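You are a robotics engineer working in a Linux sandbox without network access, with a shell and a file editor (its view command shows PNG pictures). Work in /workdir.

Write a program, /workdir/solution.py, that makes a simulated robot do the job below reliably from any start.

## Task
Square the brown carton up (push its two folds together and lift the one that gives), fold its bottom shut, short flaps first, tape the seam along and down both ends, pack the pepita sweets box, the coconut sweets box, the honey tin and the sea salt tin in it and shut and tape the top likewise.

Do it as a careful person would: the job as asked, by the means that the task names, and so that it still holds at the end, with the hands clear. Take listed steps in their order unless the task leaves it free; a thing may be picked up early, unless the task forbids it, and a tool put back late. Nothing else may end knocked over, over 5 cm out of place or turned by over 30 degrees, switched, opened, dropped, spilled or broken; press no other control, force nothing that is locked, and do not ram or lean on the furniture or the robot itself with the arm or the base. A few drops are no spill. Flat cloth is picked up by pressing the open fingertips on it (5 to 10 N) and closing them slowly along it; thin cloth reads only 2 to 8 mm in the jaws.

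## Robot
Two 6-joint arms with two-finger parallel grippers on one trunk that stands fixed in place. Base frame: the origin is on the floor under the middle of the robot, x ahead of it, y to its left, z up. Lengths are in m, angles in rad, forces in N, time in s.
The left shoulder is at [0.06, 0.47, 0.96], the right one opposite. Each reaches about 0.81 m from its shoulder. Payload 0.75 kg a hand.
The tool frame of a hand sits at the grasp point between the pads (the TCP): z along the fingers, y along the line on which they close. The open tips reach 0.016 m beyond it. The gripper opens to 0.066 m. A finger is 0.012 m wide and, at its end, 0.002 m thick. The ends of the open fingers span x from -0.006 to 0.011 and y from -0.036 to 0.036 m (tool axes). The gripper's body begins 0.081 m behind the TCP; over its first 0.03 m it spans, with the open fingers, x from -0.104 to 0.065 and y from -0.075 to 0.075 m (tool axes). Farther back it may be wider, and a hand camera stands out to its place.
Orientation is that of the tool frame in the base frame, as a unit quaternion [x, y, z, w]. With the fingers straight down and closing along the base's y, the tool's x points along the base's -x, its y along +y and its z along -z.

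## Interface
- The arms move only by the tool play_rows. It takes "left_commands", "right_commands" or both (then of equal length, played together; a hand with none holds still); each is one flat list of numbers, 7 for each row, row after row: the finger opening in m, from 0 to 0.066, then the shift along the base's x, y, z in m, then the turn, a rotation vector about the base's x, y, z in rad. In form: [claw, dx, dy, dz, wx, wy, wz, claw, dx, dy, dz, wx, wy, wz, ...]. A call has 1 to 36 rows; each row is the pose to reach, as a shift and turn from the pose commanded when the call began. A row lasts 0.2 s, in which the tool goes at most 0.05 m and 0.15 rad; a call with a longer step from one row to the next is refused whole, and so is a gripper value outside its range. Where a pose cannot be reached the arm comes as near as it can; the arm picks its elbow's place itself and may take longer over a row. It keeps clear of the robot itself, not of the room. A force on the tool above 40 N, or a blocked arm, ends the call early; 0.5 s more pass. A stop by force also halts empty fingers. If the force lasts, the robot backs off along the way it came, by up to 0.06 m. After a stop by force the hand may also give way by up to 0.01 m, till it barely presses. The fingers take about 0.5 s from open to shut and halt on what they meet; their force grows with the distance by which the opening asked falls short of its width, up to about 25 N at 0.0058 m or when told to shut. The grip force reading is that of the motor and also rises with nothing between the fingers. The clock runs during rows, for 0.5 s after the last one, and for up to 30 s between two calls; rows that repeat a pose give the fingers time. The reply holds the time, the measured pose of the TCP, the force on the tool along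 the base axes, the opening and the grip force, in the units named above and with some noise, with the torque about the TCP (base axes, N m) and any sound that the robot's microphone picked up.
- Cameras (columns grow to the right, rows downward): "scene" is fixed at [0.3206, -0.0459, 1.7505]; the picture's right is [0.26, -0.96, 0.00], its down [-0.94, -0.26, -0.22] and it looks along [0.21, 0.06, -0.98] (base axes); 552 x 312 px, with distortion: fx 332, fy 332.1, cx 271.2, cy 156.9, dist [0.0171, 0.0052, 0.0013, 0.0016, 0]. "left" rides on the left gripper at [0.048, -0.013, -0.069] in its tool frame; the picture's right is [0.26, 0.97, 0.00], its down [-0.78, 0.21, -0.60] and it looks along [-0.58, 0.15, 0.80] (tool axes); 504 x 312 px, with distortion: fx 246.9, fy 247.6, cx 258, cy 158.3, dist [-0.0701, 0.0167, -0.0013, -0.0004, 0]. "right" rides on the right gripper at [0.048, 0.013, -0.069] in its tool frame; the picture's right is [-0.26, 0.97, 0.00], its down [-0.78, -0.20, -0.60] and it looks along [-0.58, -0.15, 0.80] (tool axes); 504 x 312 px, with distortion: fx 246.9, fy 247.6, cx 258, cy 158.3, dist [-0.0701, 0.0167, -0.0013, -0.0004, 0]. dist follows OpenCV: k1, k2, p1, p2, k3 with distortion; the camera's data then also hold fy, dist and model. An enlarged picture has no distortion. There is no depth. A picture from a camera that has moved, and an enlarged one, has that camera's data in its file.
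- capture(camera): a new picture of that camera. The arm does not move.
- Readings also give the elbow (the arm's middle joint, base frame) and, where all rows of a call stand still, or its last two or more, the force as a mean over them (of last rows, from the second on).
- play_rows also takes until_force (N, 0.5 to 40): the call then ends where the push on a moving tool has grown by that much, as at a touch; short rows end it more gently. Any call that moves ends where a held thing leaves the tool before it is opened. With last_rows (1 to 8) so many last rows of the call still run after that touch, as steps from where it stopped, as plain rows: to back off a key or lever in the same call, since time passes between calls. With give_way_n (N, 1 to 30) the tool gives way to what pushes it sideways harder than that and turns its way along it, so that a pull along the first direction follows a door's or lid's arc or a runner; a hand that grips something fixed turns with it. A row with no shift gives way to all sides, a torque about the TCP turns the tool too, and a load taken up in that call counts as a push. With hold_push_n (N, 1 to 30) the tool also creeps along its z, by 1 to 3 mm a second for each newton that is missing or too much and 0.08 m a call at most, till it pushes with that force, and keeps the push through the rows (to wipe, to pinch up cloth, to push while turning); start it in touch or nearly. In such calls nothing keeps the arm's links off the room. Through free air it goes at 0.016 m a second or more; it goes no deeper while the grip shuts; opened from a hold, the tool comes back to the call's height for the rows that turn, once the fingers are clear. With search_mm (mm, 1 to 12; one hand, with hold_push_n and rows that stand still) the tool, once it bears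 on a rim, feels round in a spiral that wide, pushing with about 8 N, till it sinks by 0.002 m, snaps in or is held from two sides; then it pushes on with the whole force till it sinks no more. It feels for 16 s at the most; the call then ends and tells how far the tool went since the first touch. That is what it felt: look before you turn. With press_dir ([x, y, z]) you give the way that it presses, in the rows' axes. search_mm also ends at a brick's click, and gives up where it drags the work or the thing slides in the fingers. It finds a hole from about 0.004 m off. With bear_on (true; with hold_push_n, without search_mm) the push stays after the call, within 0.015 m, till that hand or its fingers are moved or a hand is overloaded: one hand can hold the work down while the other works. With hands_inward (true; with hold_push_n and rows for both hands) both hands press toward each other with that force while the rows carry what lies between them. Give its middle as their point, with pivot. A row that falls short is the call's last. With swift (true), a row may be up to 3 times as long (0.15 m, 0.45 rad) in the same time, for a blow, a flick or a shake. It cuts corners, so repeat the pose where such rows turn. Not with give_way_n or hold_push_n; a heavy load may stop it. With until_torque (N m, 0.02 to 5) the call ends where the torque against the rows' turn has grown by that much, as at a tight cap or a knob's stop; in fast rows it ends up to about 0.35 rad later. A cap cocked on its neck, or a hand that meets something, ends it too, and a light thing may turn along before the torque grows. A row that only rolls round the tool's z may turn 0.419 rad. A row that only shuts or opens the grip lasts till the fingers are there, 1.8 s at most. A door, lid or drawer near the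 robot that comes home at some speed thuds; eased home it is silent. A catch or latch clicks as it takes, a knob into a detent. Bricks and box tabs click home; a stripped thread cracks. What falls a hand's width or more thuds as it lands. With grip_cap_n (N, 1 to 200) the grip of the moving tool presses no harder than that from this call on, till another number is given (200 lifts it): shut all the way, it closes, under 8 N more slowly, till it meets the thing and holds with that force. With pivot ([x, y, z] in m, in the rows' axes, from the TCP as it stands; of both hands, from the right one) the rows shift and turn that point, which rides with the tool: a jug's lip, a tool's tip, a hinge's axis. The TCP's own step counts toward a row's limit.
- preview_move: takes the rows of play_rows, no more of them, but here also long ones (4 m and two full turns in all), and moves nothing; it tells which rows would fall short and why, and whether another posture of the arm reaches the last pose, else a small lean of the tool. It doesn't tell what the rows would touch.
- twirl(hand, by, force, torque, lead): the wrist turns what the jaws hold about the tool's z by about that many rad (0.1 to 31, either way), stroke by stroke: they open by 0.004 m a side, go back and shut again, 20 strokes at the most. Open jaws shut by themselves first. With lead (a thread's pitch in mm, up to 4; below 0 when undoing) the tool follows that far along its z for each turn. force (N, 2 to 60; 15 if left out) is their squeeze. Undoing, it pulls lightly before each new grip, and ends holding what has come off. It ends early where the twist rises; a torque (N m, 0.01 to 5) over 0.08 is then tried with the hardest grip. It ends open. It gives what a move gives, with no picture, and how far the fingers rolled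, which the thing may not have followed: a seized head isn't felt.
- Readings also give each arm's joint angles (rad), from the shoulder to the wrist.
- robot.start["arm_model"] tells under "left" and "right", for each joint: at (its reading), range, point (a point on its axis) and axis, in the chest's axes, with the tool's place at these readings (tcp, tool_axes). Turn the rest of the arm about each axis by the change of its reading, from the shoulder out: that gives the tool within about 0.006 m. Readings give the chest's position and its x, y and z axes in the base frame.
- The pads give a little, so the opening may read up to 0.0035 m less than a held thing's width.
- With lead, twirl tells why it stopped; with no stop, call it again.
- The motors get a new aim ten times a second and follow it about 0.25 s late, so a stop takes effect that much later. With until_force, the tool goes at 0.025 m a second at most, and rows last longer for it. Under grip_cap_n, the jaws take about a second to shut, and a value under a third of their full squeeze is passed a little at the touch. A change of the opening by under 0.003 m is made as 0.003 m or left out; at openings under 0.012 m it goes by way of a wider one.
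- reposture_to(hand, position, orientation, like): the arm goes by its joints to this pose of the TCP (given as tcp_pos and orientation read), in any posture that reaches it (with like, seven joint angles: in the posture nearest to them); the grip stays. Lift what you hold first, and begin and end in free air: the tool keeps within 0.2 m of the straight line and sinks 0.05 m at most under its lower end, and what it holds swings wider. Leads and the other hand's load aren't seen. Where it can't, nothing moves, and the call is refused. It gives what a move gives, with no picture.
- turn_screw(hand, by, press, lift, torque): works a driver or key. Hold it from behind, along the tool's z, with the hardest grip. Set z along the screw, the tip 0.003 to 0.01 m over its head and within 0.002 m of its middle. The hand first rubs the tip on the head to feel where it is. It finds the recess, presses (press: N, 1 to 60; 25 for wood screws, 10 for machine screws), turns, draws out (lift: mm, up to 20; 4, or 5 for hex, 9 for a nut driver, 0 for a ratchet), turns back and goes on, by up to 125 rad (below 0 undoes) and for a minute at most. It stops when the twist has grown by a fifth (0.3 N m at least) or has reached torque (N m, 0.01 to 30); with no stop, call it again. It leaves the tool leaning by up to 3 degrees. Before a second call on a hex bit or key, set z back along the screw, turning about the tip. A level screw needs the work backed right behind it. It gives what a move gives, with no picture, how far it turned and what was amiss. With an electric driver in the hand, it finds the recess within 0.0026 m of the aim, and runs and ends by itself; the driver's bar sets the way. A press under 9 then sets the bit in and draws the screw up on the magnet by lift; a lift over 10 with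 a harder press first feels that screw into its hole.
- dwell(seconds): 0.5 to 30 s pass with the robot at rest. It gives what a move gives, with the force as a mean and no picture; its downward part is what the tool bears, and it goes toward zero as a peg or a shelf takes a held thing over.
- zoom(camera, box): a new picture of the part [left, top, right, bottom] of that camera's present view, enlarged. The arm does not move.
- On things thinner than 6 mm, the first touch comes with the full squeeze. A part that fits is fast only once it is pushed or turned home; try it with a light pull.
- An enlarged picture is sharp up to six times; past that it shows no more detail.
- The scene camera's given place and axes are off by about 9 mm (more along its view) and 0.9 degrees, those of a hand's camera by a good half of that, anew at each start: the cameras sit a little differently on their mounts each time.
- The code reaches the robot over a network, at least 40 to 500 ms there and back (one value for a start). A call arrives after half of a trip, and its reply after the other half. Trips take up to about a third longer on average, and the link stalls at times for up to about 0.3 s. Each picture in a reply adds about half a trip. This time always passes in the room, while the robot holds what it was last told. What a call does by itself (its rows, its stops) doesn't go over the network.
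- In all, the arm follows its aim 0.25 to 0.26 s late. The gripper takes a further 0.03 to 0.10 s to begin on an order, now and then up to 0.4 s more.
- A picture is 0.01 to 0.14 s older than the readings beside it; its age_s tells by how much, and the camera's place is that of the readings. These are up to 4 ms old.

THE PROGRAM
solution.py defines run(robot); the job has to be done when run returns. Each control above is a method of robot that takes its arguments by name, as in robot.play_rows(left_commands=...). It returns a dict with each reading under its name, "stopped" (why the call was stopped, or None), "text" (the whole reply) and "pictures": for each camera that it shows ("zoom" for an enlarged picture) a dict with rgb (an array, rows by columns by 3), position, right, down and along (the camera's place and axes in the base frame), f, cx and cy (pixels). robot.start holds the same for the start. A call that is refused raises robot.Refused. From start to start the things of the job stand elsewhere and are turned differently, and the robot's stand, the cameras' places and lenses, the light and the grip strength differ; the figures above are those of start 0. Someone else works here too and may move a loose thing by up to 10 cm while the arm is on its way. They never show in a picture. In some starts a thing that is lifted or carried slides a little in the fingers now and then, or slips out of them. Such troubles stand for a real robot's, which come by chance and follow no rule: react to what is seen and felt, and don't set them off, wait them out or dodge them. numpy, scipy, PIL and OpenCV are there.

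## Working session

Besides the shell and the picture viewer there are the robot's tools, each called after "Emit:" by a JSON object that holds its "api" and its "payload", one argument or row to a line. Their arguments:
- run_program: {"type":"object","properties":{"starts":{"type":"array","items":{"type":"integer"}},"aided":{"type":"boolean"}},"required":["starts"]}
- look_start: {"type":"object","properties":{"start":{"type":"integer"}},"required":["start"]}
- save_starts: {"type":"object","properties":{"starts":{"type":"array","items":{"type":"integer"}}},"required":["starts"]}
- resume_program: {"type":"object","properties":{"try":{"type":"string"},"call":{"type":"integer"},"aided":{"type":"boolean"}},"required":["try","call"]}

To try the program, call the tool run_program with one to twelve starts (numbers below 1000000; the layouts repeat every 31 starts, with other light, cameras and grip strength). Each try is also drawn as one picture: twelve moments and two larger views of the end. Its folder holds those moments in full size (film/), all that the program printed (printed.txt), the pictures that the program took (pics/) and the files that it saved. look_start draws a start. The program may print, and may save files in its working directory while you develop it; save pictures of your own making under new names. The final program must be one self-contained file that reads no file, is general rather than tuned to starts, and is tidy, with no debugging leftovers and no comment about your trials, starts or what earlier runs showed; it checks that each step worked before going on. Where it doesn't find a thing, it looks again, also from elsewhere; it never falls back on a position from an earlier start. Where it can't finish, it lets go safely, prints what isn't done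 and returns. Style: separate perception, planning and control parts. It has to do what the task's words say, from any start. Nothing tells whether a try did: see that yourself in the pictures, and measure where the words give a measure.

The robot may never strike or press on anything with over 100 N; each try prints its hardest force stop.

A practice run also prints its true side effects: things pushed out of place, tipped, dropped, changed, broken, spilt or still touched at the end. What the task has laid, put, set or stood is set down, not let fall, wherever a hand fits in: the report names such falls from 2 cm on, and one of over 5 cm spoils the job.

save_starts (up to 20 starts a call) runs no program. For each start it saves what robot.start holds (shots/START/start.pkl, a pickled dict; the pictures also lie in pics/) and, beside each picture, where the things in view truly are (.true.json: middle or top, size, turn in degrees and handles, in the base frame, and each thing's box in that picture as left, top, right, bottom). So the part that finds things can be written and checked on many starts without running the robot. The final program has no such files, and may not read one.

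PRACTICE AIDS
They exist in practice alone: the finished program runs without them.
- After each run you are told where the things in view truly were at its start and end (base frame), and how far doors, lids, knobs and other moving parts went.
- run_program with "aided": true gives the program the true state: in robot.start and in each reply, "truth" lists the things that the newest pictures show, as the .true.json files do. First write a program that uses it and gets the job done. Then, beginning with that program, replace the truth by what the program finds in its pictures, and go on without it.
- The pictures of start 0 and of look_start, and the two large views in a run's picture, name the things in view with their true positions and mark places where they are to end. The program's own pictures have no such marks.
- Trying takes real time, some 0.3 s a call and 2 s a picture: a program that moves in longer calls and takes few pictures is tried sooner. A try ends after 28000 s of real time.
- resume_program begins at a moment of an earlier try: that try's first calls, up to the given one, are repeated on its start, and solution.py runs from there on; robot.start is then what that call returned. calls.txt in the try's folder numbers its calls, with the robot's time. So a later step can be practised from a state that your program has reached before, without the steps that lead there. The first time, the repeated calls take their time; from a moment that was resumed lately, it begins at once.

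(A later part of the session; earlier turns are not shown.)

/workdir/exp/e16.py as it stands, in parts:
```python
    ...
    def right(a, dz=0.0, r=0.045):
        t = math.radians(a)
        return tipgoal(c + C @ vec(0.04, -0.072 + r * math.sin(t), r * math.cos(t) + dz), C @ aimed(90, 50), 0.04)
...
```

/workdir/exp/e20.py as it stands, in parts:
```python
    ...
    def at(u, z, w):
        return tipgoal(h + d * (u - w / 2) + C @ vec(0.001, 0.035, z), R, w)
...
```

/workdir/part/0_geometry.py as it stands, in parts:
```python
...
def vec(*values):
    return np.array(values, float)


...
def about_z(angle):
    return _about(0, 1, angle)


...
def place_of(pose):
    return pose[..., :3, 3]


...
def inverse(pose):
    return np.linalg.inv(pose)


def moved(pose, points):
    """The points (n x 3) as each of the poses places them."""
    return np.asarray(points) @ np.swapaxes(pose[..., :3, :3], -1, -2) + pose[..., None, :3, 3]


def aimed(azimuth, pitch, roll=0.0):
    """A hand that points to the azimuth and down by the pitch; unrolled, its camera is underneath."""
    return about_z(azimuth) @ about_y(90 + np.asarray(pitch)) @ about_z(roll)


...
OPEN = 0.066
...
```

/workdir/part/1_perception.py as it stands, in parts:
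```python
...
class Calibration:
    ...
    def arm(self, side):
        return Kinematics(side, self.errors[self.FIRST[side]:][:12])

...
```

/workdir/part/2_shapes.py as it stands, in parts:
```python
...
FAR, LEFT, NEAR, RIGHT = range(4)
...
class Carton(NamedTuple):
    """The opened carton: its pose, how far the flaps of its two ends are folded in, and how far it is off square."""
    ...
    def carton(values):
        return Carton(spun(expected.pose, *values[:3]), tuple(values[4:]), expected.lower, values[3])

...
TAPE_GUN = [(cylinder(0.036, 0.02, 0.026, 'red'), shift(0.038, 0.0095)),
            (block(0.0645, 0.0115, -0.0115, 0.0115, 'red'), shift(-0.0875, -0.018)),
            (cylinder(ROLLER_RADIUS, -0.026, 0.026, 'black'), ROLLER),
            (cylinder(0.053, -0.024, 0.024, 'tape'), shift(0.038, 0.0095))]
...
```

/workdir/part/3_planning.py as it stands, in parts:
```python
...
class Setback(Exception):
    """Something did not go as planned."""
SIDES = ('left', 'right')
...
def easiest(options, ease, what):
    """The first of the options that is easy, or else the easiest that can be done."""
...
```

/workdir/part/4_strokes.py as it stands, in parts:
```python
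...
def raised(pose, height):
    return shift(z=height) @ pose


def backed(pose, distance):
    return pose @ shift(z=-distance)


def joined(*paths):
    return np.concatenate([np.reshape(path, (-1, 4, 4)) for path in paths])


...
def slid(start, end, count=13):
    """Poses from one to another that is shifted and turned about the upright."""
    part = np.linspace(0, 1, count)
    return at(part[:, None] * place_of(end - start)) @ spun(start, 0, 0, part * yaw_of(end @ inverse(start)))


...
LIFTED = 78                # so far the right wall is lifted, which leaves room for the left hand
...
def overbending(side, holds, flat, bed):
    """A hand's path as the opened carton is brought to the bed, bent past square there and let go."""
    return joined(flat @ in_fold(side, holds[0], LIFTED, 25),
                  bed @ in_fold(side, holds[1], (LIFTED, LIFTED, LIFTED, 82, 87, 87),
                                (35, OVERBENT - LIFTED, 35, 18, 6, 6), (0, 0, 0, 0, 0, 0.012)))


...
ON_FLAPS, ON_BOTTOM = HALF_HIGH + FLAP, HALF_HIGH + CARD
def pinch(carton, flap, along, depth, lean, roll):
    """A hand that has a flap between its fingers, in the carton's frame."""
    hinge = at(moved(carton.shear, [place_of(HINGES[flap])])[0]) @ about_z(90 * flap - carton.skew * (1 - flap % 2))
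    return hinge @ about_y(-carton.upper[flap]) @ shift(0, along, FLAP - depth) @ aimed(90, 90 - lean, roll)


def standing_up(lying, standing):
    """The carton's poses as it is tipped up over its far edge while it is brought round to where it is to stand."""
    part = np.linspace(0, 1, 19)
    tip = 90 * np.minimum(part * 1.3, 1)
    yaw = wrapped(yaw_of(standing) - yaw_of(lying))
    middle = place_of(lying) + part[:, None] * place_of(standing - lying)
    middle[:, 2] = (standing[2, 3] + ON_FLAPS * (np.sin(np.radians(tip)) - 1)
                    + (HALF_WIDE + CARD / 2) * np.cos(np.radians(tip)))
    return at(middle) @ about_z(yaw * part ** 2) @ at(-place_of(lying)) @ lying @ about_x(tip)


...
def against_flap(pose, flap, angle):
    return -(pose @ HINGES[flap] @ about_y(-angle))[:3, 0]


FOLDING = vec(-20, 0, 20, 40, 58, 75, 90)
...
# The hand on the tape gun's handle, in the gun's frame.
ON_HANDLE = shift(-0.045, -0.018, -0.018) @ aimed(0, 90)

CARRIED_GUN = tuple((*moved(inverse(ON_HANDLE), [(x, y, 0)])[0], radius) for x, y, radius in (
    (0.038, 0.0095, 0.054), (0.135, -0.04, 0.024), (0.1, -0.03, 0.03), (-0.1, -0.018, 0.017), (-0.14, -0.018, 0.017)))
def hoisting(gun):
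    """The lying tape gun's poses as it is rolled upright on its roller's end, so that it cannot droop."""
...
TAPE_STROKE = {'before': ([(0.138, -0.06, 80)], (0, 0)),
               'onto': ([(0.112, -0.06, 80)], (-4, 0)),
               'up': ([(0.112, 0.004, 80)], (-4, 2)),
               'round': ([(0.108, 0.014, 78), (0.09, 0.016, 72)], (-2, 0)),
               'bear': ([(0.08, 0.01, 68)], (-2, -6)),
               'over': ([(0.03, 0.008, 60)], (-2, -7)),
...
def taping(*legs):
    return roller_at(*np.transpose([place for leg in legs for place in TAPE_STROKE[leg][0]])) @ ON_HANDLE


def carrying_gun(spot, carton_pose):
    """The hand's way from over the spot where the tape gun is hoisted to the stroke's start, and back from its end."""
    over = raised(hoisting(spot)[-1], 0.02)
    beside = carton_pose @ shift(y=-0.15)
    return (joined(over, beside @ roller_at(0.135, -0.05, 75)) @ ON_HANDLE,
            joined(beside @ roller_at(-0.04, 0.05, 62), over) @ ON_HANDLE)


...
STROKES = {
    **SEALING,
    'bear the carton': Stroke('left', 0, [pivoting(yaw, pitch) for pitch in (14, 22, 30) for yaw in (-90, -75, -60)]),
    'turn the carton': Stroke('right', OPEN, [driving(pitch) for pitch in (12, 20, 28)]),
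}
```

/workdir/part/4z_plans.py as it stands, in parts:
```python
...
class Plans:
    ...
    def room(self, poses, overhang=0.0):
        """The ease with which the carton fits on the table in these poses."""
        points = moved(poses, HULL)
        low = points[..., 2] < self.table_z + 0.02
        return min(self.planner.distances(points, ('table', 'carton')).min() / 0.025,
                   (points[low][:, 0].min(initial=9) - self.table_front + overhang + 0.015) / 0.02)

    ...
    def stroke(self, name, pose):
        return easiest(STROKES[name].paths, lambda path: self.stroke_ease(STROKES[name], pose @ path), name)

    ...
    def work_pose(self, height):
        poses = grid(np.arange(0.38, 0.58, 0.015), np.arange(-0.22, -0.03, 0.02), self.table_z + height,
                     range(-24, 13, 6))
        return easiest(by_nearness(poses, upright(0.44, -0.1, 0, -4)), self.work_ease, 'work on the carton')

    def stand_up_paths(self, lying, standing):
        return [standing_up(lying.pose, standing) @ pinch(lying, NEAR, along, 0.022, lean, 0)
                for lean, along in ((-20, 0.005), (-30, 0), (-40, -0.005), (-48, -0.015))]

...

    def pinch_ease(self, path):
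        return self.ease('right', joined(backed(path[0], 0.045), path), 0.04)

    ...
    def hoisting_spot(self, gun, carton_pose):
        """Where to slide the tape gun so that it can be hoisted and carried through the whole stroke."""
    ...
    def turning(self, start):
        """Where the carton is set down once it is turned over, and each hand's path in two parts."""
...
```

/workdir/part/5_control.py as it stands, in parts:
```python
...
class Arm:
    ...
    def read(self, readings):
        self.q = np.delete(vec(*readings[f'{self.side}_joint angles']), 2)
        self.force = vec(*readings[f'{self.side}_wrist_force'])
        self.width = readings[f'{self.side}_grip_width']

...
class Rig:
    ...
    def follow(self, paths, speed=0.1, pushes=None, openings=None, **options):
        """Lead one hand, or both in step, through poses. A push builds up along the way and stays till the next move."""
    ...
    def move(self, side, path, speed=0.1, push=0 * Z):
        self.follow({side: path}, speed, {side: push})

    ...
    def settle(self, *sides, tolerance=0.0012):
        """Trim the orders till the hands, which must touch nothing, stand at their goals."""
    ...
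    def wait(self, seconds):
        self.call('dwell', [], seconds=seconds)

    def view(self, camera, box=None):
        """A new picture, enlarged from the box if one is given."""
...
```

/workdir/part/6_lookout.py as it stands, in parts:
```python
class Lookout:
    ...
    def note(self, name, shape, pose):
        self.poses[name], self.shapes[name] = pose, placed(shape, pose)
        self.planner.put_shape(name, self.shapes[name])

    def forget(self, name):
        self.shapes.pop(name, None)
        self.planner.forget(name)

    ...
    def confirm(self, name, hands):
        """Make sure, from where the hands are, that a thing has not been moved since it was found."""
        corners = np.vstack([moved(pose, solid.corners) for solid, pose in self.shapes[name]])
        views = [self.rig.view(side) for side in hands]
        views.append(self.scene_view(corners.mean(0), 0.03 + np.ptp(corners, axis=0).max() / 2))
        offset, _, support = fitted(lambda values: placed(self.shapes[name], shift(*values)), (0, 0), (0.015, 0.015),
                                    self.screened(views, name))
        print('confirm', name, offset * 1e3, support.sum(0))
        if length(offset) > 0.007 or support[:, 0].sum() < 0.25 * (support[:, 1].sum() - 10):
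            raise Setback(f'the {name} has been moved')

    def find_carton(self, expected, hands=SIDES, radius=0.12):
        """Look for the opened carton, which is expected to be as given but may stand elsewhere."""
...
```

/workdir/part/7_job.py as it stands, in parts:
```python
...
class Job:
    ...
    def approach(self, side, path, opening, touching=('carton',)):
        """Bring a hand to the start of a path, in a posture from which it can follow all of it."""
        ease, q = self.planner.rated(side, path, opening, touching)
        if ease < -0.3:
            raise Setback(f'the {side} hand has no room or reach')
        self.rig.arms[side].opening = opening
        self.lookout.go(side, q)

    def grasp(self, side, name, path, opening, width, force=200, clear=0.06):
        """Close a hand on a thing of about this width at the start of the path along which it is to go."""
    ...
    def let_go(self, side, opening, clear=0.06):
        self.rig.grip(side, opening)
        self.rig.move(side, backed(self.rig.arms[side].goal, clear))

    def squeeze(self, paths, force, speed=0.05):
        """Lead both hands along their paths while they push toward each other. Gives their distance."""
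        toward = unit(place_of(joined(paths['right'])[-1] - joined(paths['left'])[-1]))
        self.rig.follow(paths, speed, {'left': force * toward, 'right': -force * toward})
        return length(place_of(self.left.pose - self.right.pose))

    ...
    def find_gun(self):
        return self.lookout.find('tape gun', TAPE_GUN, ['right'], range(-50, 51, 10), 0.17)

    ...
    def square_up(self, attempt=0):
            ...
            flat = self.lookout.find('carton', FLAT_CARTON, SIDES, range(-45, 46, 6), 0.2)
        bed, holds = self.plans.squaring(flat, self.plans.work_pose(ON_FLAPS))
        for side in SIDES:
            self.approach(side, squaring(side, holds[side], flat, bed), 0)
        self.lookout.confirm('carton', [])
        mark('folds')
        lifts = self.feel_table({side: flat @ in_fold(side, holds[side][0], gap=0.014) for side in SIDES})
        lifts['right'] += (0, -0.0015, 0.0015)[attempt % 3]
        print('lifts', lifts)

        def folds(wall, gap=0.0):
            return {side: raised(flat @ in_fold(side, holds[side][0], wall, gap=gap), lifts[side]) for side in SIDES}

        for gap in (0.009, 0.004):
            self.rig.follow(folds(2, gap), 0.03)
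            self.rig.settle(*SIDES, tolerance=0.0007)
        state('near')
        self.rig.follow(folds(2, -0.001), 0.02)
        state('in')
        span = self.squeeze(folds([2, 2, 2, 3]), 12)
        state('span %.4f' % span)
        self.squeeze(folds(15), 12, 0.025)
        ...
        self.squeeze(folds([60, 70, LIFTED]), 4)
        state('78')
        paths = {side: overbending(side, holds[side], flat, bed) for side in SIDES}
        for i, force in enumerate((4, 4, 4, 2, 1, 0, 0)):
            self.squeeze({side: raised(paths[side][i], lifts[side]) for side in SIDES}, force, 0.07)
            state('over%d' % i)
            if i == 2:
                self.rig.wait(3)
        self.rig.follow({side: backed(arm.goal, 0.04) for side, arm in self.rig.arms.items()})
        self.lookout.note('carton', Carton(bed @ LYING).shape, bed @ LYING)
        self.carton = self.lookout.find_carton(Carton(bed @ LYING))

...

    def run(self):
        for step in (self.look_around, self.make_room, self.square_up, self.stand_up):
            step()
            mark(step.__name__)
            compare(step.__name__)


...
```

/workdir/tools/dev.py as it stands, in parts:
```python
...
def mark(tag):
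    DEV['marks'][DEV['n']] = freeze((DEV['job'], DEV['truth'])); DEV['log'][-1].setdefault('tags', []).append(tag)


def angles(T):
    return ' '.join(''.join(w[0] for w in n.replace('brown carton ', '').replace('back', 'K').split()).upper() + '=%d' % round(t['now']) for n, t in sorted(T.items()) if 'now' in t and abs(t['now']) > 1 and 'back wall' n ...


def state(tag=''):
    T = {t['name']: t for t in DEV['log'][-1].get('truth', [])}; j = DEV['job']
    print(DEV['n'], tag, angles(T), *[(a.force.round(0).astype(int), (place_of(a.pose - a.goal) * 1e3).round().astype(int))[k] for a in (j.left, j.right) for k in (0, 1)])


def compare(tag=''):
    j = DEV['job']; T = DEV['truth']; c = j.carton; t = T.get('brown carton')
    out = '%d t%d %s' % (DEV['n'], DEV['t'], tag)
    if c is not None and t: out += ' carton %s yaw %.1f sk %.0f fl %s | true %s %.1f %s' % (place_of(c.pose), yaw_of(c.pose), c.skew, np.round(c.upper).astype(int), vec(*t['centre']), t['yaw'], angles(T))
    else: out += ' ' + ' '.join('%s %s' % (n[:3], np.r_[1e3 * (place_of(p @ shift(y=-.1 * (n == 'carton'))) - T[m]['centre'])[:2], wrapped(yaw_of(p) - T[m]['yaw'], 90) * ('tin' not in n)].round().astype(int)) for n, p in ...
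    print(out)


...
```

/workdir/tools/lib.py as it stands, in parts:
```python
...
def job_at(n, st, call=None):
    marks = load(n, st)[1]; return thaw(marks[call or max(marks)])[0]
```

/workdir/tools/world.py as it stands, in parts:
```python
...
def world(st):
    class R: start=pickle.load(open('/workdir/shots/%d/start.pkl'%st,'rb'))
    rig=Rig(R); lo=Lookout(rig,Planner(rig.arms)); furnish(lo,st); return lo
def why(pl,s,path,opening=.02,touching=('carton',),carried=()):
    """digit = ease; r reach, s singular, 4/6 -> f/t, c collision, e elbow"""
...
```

View /workdir/runs/049_start18/film.png

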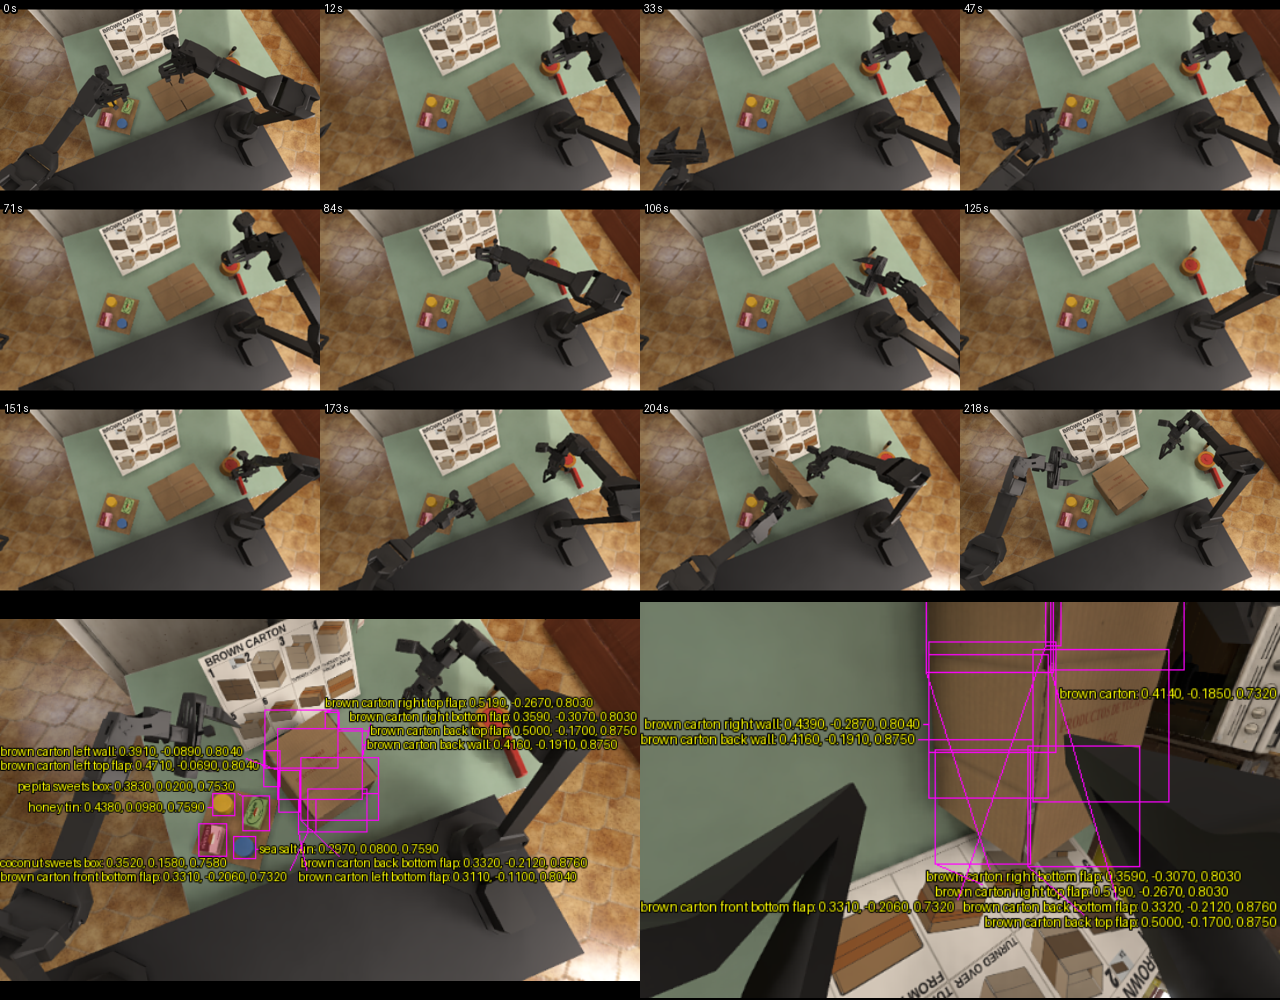

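```bash
cd /workdir && cat > /tmp/a.py <<'EOF'
exec(open('/workdir/tools/world.py').read())
for st,call in ((18,None),(3,141),(9,153)):
  j=job_at(49,st,call); P=j.plans
  s=P.work_pose(ON_FLAPS)
  for flap,k in ((NEAR,-1),(FAR,1)):
    for roll in (0,180):
      for bend in (0,-15,15):
        c=j.carton._replace(upper=(bend,)*4)
        print(st,flap,roll,bend,''.join(why(j.planner,'right',joined(backed(p[0],.045),p),.04) for lean in (10,20,30,40,48,55,62) for p in [standing_up(c.pose,s)@pinch(c,flap,0,.022,k*lean,roll)]),end=' | ')
      print()
EOF
python3 /tmp/a.py
```

```text
18 2 0 0 tttt0ss | 18 2 0 -15 ftessss | 18 2 0 15 ttt6999 | 
18 2 180 0 cccccss | 18 2 180 -15 ftsssss | 18 2 180 15 ccccc29 | 
18 0 0 0 ....... | 18 0 0 -15 ....... | 18 0 0 15 ccccc.. | 
18 0 180 0 ....... | 18 0 180 -15 ....... | 18 0 180 15 ttc03.. | 
3 2 0 0 ttt7742 | 3 2 0 -15 tffssss | 3 2 0 15 c399999 | 
3 2 180 0 cccc642 | 3 2 180 -15 ccsssss | 3 2 180 15 cccc899 | 
3 0 0 0 ....... | 3 0 0 -15 ....... | 3 0 0 15 c...... | 
3 0 180 0 ....... | 3 0 180 -15 ....... | 3 0 180 15 c...... | 
9 2 0 0 tft7746 | 9 2 0 -15 tttfsss | 9 2 0 15 t287542 | 
9 2 180 0 c999756 | 9 2 180 -15 fssssst | 9 2 180 15 c997642 | 
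9 0 0 0 ....... | 9 0 0 -15 ....... | 9 0 0 15 ....... | 
9 0 180 0 ....... | 9 0 180 -15 ....... | 9 0 180 15 ....... | 
```

```bash
cd /workdir && python3 - <<'EOF'
s=open('part/4z_plans.py').read()
a=s.index('    def stand_up_paths'); b=s.index('    def pinch_ease')
s=s[:a]+'''    def stand_up_paths(self, lying, standing, twists=(0,)):
        """The right hand's paths to stand the carton up. A twisted pinch first turns the carton as it lies."""
        for twist in twists:
            edge = place_of(lying.pose @ pinch(lying, NEAR, 0, 0.012, 0, 0))
            poses = standing_up(at(edge) @ about_z(twist) @ at(-edge) @ lying.pose, standing)
            if self.room(poses[1:], 0.05) > 0.2:
                for roll, (lean, along) in itertools.product((0, 180), PINCH_LEANS):
                    yield poses @ pinch(lying, NEAR, along, 0.022, lean, roll)

    def stand_up(self, lying, standing):
        return easiest(self.stand_up_paths(lying, standing, (0, -8, -15, 8)), lambda path: 1.5 * self.pinch_ease(path),
                       'stand the carton up')

'''+s[b:]
open('part/4z_plans.py','w').write(s)
s=open('part/4_strokes.py').read()
s=s.replace('''def standing_up(''','''PINCH_LEANS = (-20, 0.005), (-30, 0), (-40, -0.005), (-48, -0.015)


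def standing_up(''')
open('part/4_strokes.py','w').write(s)
EOF
cat > /tmp/a.py <<'EOF'
exec(open('/workdir/tools/world.py').read())
for st,call in ((18,None),(3,141),(9,153)):
  j=job_at(49,st,call); P=j.plans
  s=P.work_pose(ON_FLAPS)
  for tw in (0,-8,-15,8): print(st,tw,[round(float(P.pinch_ease(p)),1) for p in P.stand_up_paths(j.carton,s,[tw])])
EOF
python3 /tmp/a.py; cat exp/e20.py | cut -c1-200 | head -50
```

```text
18 0 [-9.0, -9.0, -0.3, -0.1, -1.9, -2.4, -1.6, -0.9]
18 -8 [-9.0, -9.0, -0.0, 0.5, -2.1, -2.6, -1.7, -1.0]
18 -15 [-9.0, -0.4, 0.3, 0.8, -2.2, -2.6, -1.7, -1.1]
18 8 [-9.0, -9.0, -9.0, -1.8, -1.9, -2.0, -1.3, -1.1]
3 0 [-0.3, 0.1, 0.8, 1.0, -0.8, -1.0, -0.7, 0.1]
3 -8 [0.0, 0.5, 1.0, 1.0, -0.8, -1.0, -0.7, 0.1]
3 -15 [0.3, 0.8, 1.0, 1.0, -0.7, -0.9, -0.6, 0.1]
3 8 [-9.0, -0.2, 0.3, 0.1, -0.6, -0.7, -0.4, 0.1]
9 0 [-0.5, 0.0, 0.7, 0.7, 1.0, 1.0, 1.0, 0.7]
9 -8 [-0.2, 0.3, 1.0, 1.0, 1.0, 1.0, 1.0, 1.0]
9 -15 [0.1, 0.6, 1.0, 1.0, 1.0, 1.0, 1.0, 1.0]
9 8 [-9.0, -0.3, 0.1, -0.2, 0.7, 0.7, 0.2, -0.2]

def overfold(rig, name, w, hold=1.0):
    c, C = centre(rig); C = C @ rz(-math.pi / 2)
    h = np.array(rig.truth[name]['pivot'])
    d = C[:, 0] * np.sign((c - h) @ C[:, 0])
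    R = C @ aimed(90, 60)
    def at(u, z, w):
        return tipgoal(h + d * (u - w / 2) + C @ vec(0.001, 0.035, z), R, w)
    rig.go('right', rig.R.gp + Z * (1.0 - rig.R.gp[2]))
    rig.repose('right', at(0.035, 0.085, 0.06)[0], R)
    rig.go('right', *at(0.035, 0.06, 0.06))
    rig.go('right', *at(0.035, -0.024, 0.06), step=0.01)
    goal, w = w, 0.036
    for i in range(8):
        rig.go('right', *at(w - 0.002, -0.024 - 0.001 * max(0, i - 3), w), step=0.005, hold=1)
        if rig.truth[name]['now'] > goal - 2: break
        if i < 3: w -= 0.0035
    rig.call('dwell', seconds=hold)
    print(rig.R.f, rig.R.w, rig.R.gf, rig.R.p, end=' '); rig.state('held %g' % w)
    rig.go('right', *at(0.035, -0.015, 0.06)); rig.go('right', *at(0.035, 0.085, 0.06)); rig.state('free')

def longs(rig):
    c, C = centre(rig); C = C @ rz(-math.pi / 2)
    def flaps(a, r=0.055):
        t = math.radians(a)
        y, z = 0.072 - r * math.sin(t) + 0.003 * math.cos(t), 0.0505 + r * math.cos(t) + 0.003 * math.sin(t)
        return tipgoal(c + C @ vec(0, y, z), C @ aimed(-90, np.clip(a, 8, 50)), 0.055), tipgoal(c + C @ vec(0, -y, z), C @ aimed(90, np.clip(a, 8, 50)), 0.055)
    l, r = flaps(-30)
    l0 = rig.L.gp, rig.L.gR
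    rig.repose('right', r[0] + Z * 0.08, r[1], branch('right', [flaps(a)[1] for a in (-30, 30, 60, 90)], rig.R.q))
    rig.both((l[0] + Z * 0.06,) + l[1:], (r[0] + Z * 0.06,) + r[1:])
    rig.both(l, r)
    ok = True
    for a in (0, 15, 30, 45):
        rig.both(*flaps(a, 0.055 if a < 50 else 0.045), step=0.008)
        if a in (30, 45): print(a, rig.L.f, rig.R.f, end=' '); rig.state()
        if a == 45 and rig.truth['back bottom flap']['now'] + rig.truth['front bottom flap']['now'] < 45: ok = False; break
    rig.both(*flaps(10)); rig.both(l, r); rig.state('released')
    rig.both(l0, (r[0] + Z * 0.08,))
    return ok

def main(rig):
    for goal in (128, 134, 139):
        overfold(rig, 'right bottom flap', goal, 20); overfold(rig, 'left bottom flap', goal, 20)
        if longs(rig): return
```

```bash
cd /workdir && python3 - <<'EOF'
s=open('part/7_job.py').read()
a=s.index("        for gap in (0.009, 0.004):"); b=s.index("        self.rig.follow({side: backed(arm.goal, 0.04)")
s=s[:a]+'''        for gap in (0.009, 0.005):
            self.rig.follow(folds(2, gap), 0.03)
            self.rig.settle(*SIDES, tolerance=0.0007)
        misses = dict.fromkeys(SIDES, 0.0)
        for _ in range(3):
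            self.rig.follow({side: raised(path, -misses[side]) for side, path in folds(2, (0.005, -0.001)).items()}, 0.02)
            errors = {side: self.rig.arms[side].pose[2, 3] - pose[2, 3] for side, pose in folds(2).items()}
            print('seat', [round(float(e * 1e3), 1) for e in errors.values()], end=' ')
            if max(map(abs, errors.values())) < 0.0008:
                break
            misses = {side: misses[side] + 0.8 * errors[side] for side in SIDES}
        span = self.squeeze({side: raised(path, -misses[side]) for side, path in folds([2, 2, 2, 2.5]).items()}, 12)
        self.squeeze(folds(15), 12, 0.025)
        gain = span - self.squeeze(folds(30), 8)
        state('30 %.4f %.4f' % (span, gain))
        if not 0.004 < gain < 0.022:
            self.squeeze(folds([15, 3]), 8)
            self.squeeze(folds(2, 0.01), 0)
            raise Setback('the fold has not given')
        self.squeeze(folds([40, 50]), 4)
        self.squeeze(folds([60, 70, LIFTED]), 4)
        paths = {side: overbending(side, holds[side], flat, bed) for side in SIDES}
        for i, force in enumerate((4, 4, 4, 2, 1, 0, 0)):
            self.squeeze({side: raised(paths[side][i], lifts[side]) for side in SIDES}, force, 0.07)
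            if i == 2:
                self.rig.wait(12)
'''+s[b:]
s=s.replace("        print('lifts', lifts)\n","")
a=s.index("    def run(self):")
s=s[:a]+'''    def begin(self, name):
        """Bring the hand that does a stroke over its start. Gives the rest of its path."""
        side, opening = STROKES[name][:2]
        path = self.carton.pose @ self.plans.stroke(name, self.carton.pose)
        self.approach(side, path, opening)
        self.rig.settle(side)
        return path[1:]

    def fold(self, strokes, force):
        """Fold flaps in, given as {side: (flap, path)}, and keep them down with this force."""
        count = min(len(path) for _, path in strokes.values())
        for i, angle in enumerate(FOLDING[-count:]):
            push = np.interp(angle, (0, 20, 60, 90), (0, 3, 4, force)) * (i > 0)
            self.rig.follow({side: path[i] for side, (_, path) in strokes.items()}, 0.06,
                            {side: push * against_flap(self.carton.pose, flap, angle) for side, (flap, _) in strokes.items()})
        self.note_flaps({flap: 90 for flap, _ in strokes.values()})
        state('folded')

    def note_flaps(self, angles):
        self.carton = self.carton._replace(upper=tuple(angles.get(*item) for item in enumerate(self.carton.upper)))
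        self.lookout.note('carton', self.carton.shape, self.carton.pose)

    def shut_flaps(self):
        near, far = self.begin('fold the near flap'), self.begin('fold the far flap')
        self.lookout.confirm('carton', ['right'])
        self.fold({'left': (NEAR, near), 'right': (FAR, far)}, 4.5)
        self.rig.move('right', far[-2], 0.04, -4 * Z)
        self.rig.move('right', far[-1], 0.04, -6 * Z)
        self.rig.move('left', [raised(near[-1], 0.005), raised(near[2], 0.045)])
        state('spanned'); mark('spanned')
        left = self.begin('fold the left flap')
        self.fold({'left': (LEFT, left)}, 10)
        self.rig.move('right', backed(far[-1], 0.11))
        state('risen'); mark('risen')
        self.fold({'right': (RIGHT, self.begin('fold the right flap'))}, 10)
        self.rig.move('left', raised(left[:1:-1], np.linspace(0.003, 0.03, 5)))
        self.note_flaps({LEFT: 40})
        mark('retake')
        self.fold({'left': (LEFT, self.begin('hold the flaps'))}, 15)
        self.rig.move('right', raised(self.right.goal, 0.07))
        state('held')

    def tape_seam(self, last=False):
        self.carton = self.lookout.find_carton(self.carton, ['right'], 0.03)
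        compare('before tape')
        pose, gun = self.carton.pose, self.find_gun()
        spot = self.plans.hoisting_spot(gun, pose)
        sliding, rising = slid(gun, spot) @ ON_HANDLE, hoisting(spot) @ ON_HANDLE
        there, back = carrying_gun(spot, pose)
        self.grasp('right', 'tape gun', joined(sliding, rising, there, pose @ taping(*TAPE_STROKE), back), 0.05, 0.024)
        self.lookout.forget('tape gun')
        self.rig.move('right', sliding)
        self.bear_gun(0.4, rising[:11])
        self.bear_gun(1, joined(rising[11:], there, pose @ taping('before')))
        self.rig.settle('right')
        state('hoisted %.4f' % self.right.width); mark('hoisted')
        for leg, (_, (push_x, push_z)) in list(TAPE_STROKE.items())[1:]:
            self.rig.sounds = ''
            self.rig.move('right', pose @ taping(leg), 0.04, pose[:3, :3] @ vec(push_x, 0, push_z))
            print(leg, self.rig.sounds, self.right.force.round(), (place_of(self.right.pose - self.right.goal) * 1e3).round(), end='; ')
            if leg in ('onto', 'over', 'along', 'down', 'cut'):
                self.rig.view('right')
            if leg == 'over':
                self.rig.move('left', raised(self.left.goal, 0.04))
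                hold = self.begin('hold the carton')
                self.rig.move('left', hold, 0.05)
                self.rig.move('left', hold, push=-12 * Z)
                state('anchored'); mark('anchored')
        self.rig.move('left', raised(self.left.goal, 0.06))
        self.bear_gun(1, joined(back, rising[:10:-1]))
        self.bear_gun(0.4, rising[10:0:-1])
        self.bear_gun(0, rising[0])
        end = self.gun_home if last else gun
        self.rig.move('right', slid(spot, end) @ ON_HANDLE)
        self.let_go('right', 0.05)
        self.lookout.note('tape gun', TAPE_GUN, end)
        self.carton = self.lookout.find_carton(self.carton)

    def bear_gun(self, share, path):
        """Move the right hand while it bears this share of the tape gun's weight."""
        self.right.load, self.right.carried = [(6, share * GUN_MASS, GUN_BALANCE)], CARRIED_GUN if share else ()
        self.rig.move('right', path, 0.08)

    def turn_over(self):
        end, paths = self.plans.turning(self.carton.pose)
        for side, opening in zip(SIDES, (0, OPEN)):
            self.approach(side, joined(*paths[side]), opening)
        self.rig.follow({side: paths[side][0][1] for side in SIDES})
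        self.rig.settle(*SIDES)
        self.lookout.confirm('carton', [])
        self.rig.follow({side: paths[side][0][2] for side in SIDES}, 0.04)
        self.squeeze({side: paths[side][0][[2, 2]] for side in SIDES}, 7)
        state('squeezed')
        self.squeeze({side: paths[side][1][:8] for side in SIDES}, 7, 0.07)
        state('turned')
        self.squeeze({side: paths[side][1][8] for side in SIDES}, 7, 0.04)
        self.rig.follow({side: paths[side][1][9] for side in SIDES}, 0.05)
        self.rig.follow({side: paths[side][1][10] for side in SIDES})
        self.carton = Carton(end, lower=(90,) * 4)
        self.note_flaps({})
        self.carton = self.lookout.find_carton(self.carton)

    def run(self):
        for step in (self.look_around, self.make_room, self.square_up, self.stand_up, self.shut_flaps, self.tape_seam,
                     self.turn_over):
            step()
            mark(step.__name__)
            compare(step.__name__)


def run(robot):
    Job(robot).run()


'''
open('part/7_job.py','w').write(s)
s=open('part/4_strokes.py').read()
s=s.replace('''@ aimed(0, 90)

CARRIED_GUN''','''@ aimed(0, 90)
GUN_MASS, GUN_BALANCE = 0.5, moved(inverse(ON_HANDLE), [(0.02, -0.005, 0)])[0]
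CARRIED_GUN''')
open('part/4_strokes.py','w').write(s)
s=open('part/6_lookout.py').read()
s=s.replace("        print('confirm', name, offset * 1e3, support.sum(0))\n","")
s=s.replace("            raise Setback(f'the {name} has been moved')","            print('confirm', name, offset * 1e3, support.sum(0))\n            raise Setback(f'the {name} has been moved')")
open('part/6_lookout.py','w').write(s)
EOF
tools/mk && tools/dry 3 2 9 18 | sed 's/onto.*; //' | cut -c1-300
```

```text
-- 3 look_around make_room seat [0.0, -0.0] square_up stand_up shut_flaps before tape tape_seam turn_over calls 261 t 492
-- 2 look_around make_room seat [-0.0, 0.0] square_up stand_up shut_flaps before tape tape_seam turn_over calls 273 t 520
-- 9 look_around make_room seat [0.0, 0.0] square_up stand_up shut_flaps before tape tape_seam turn_over calls 269 t 518
-- 18 look_around make_room seat [-0.0, 0.0] square_up stand_up shut_flaps before tape tape_seam turn_over calls 265 t 505
```

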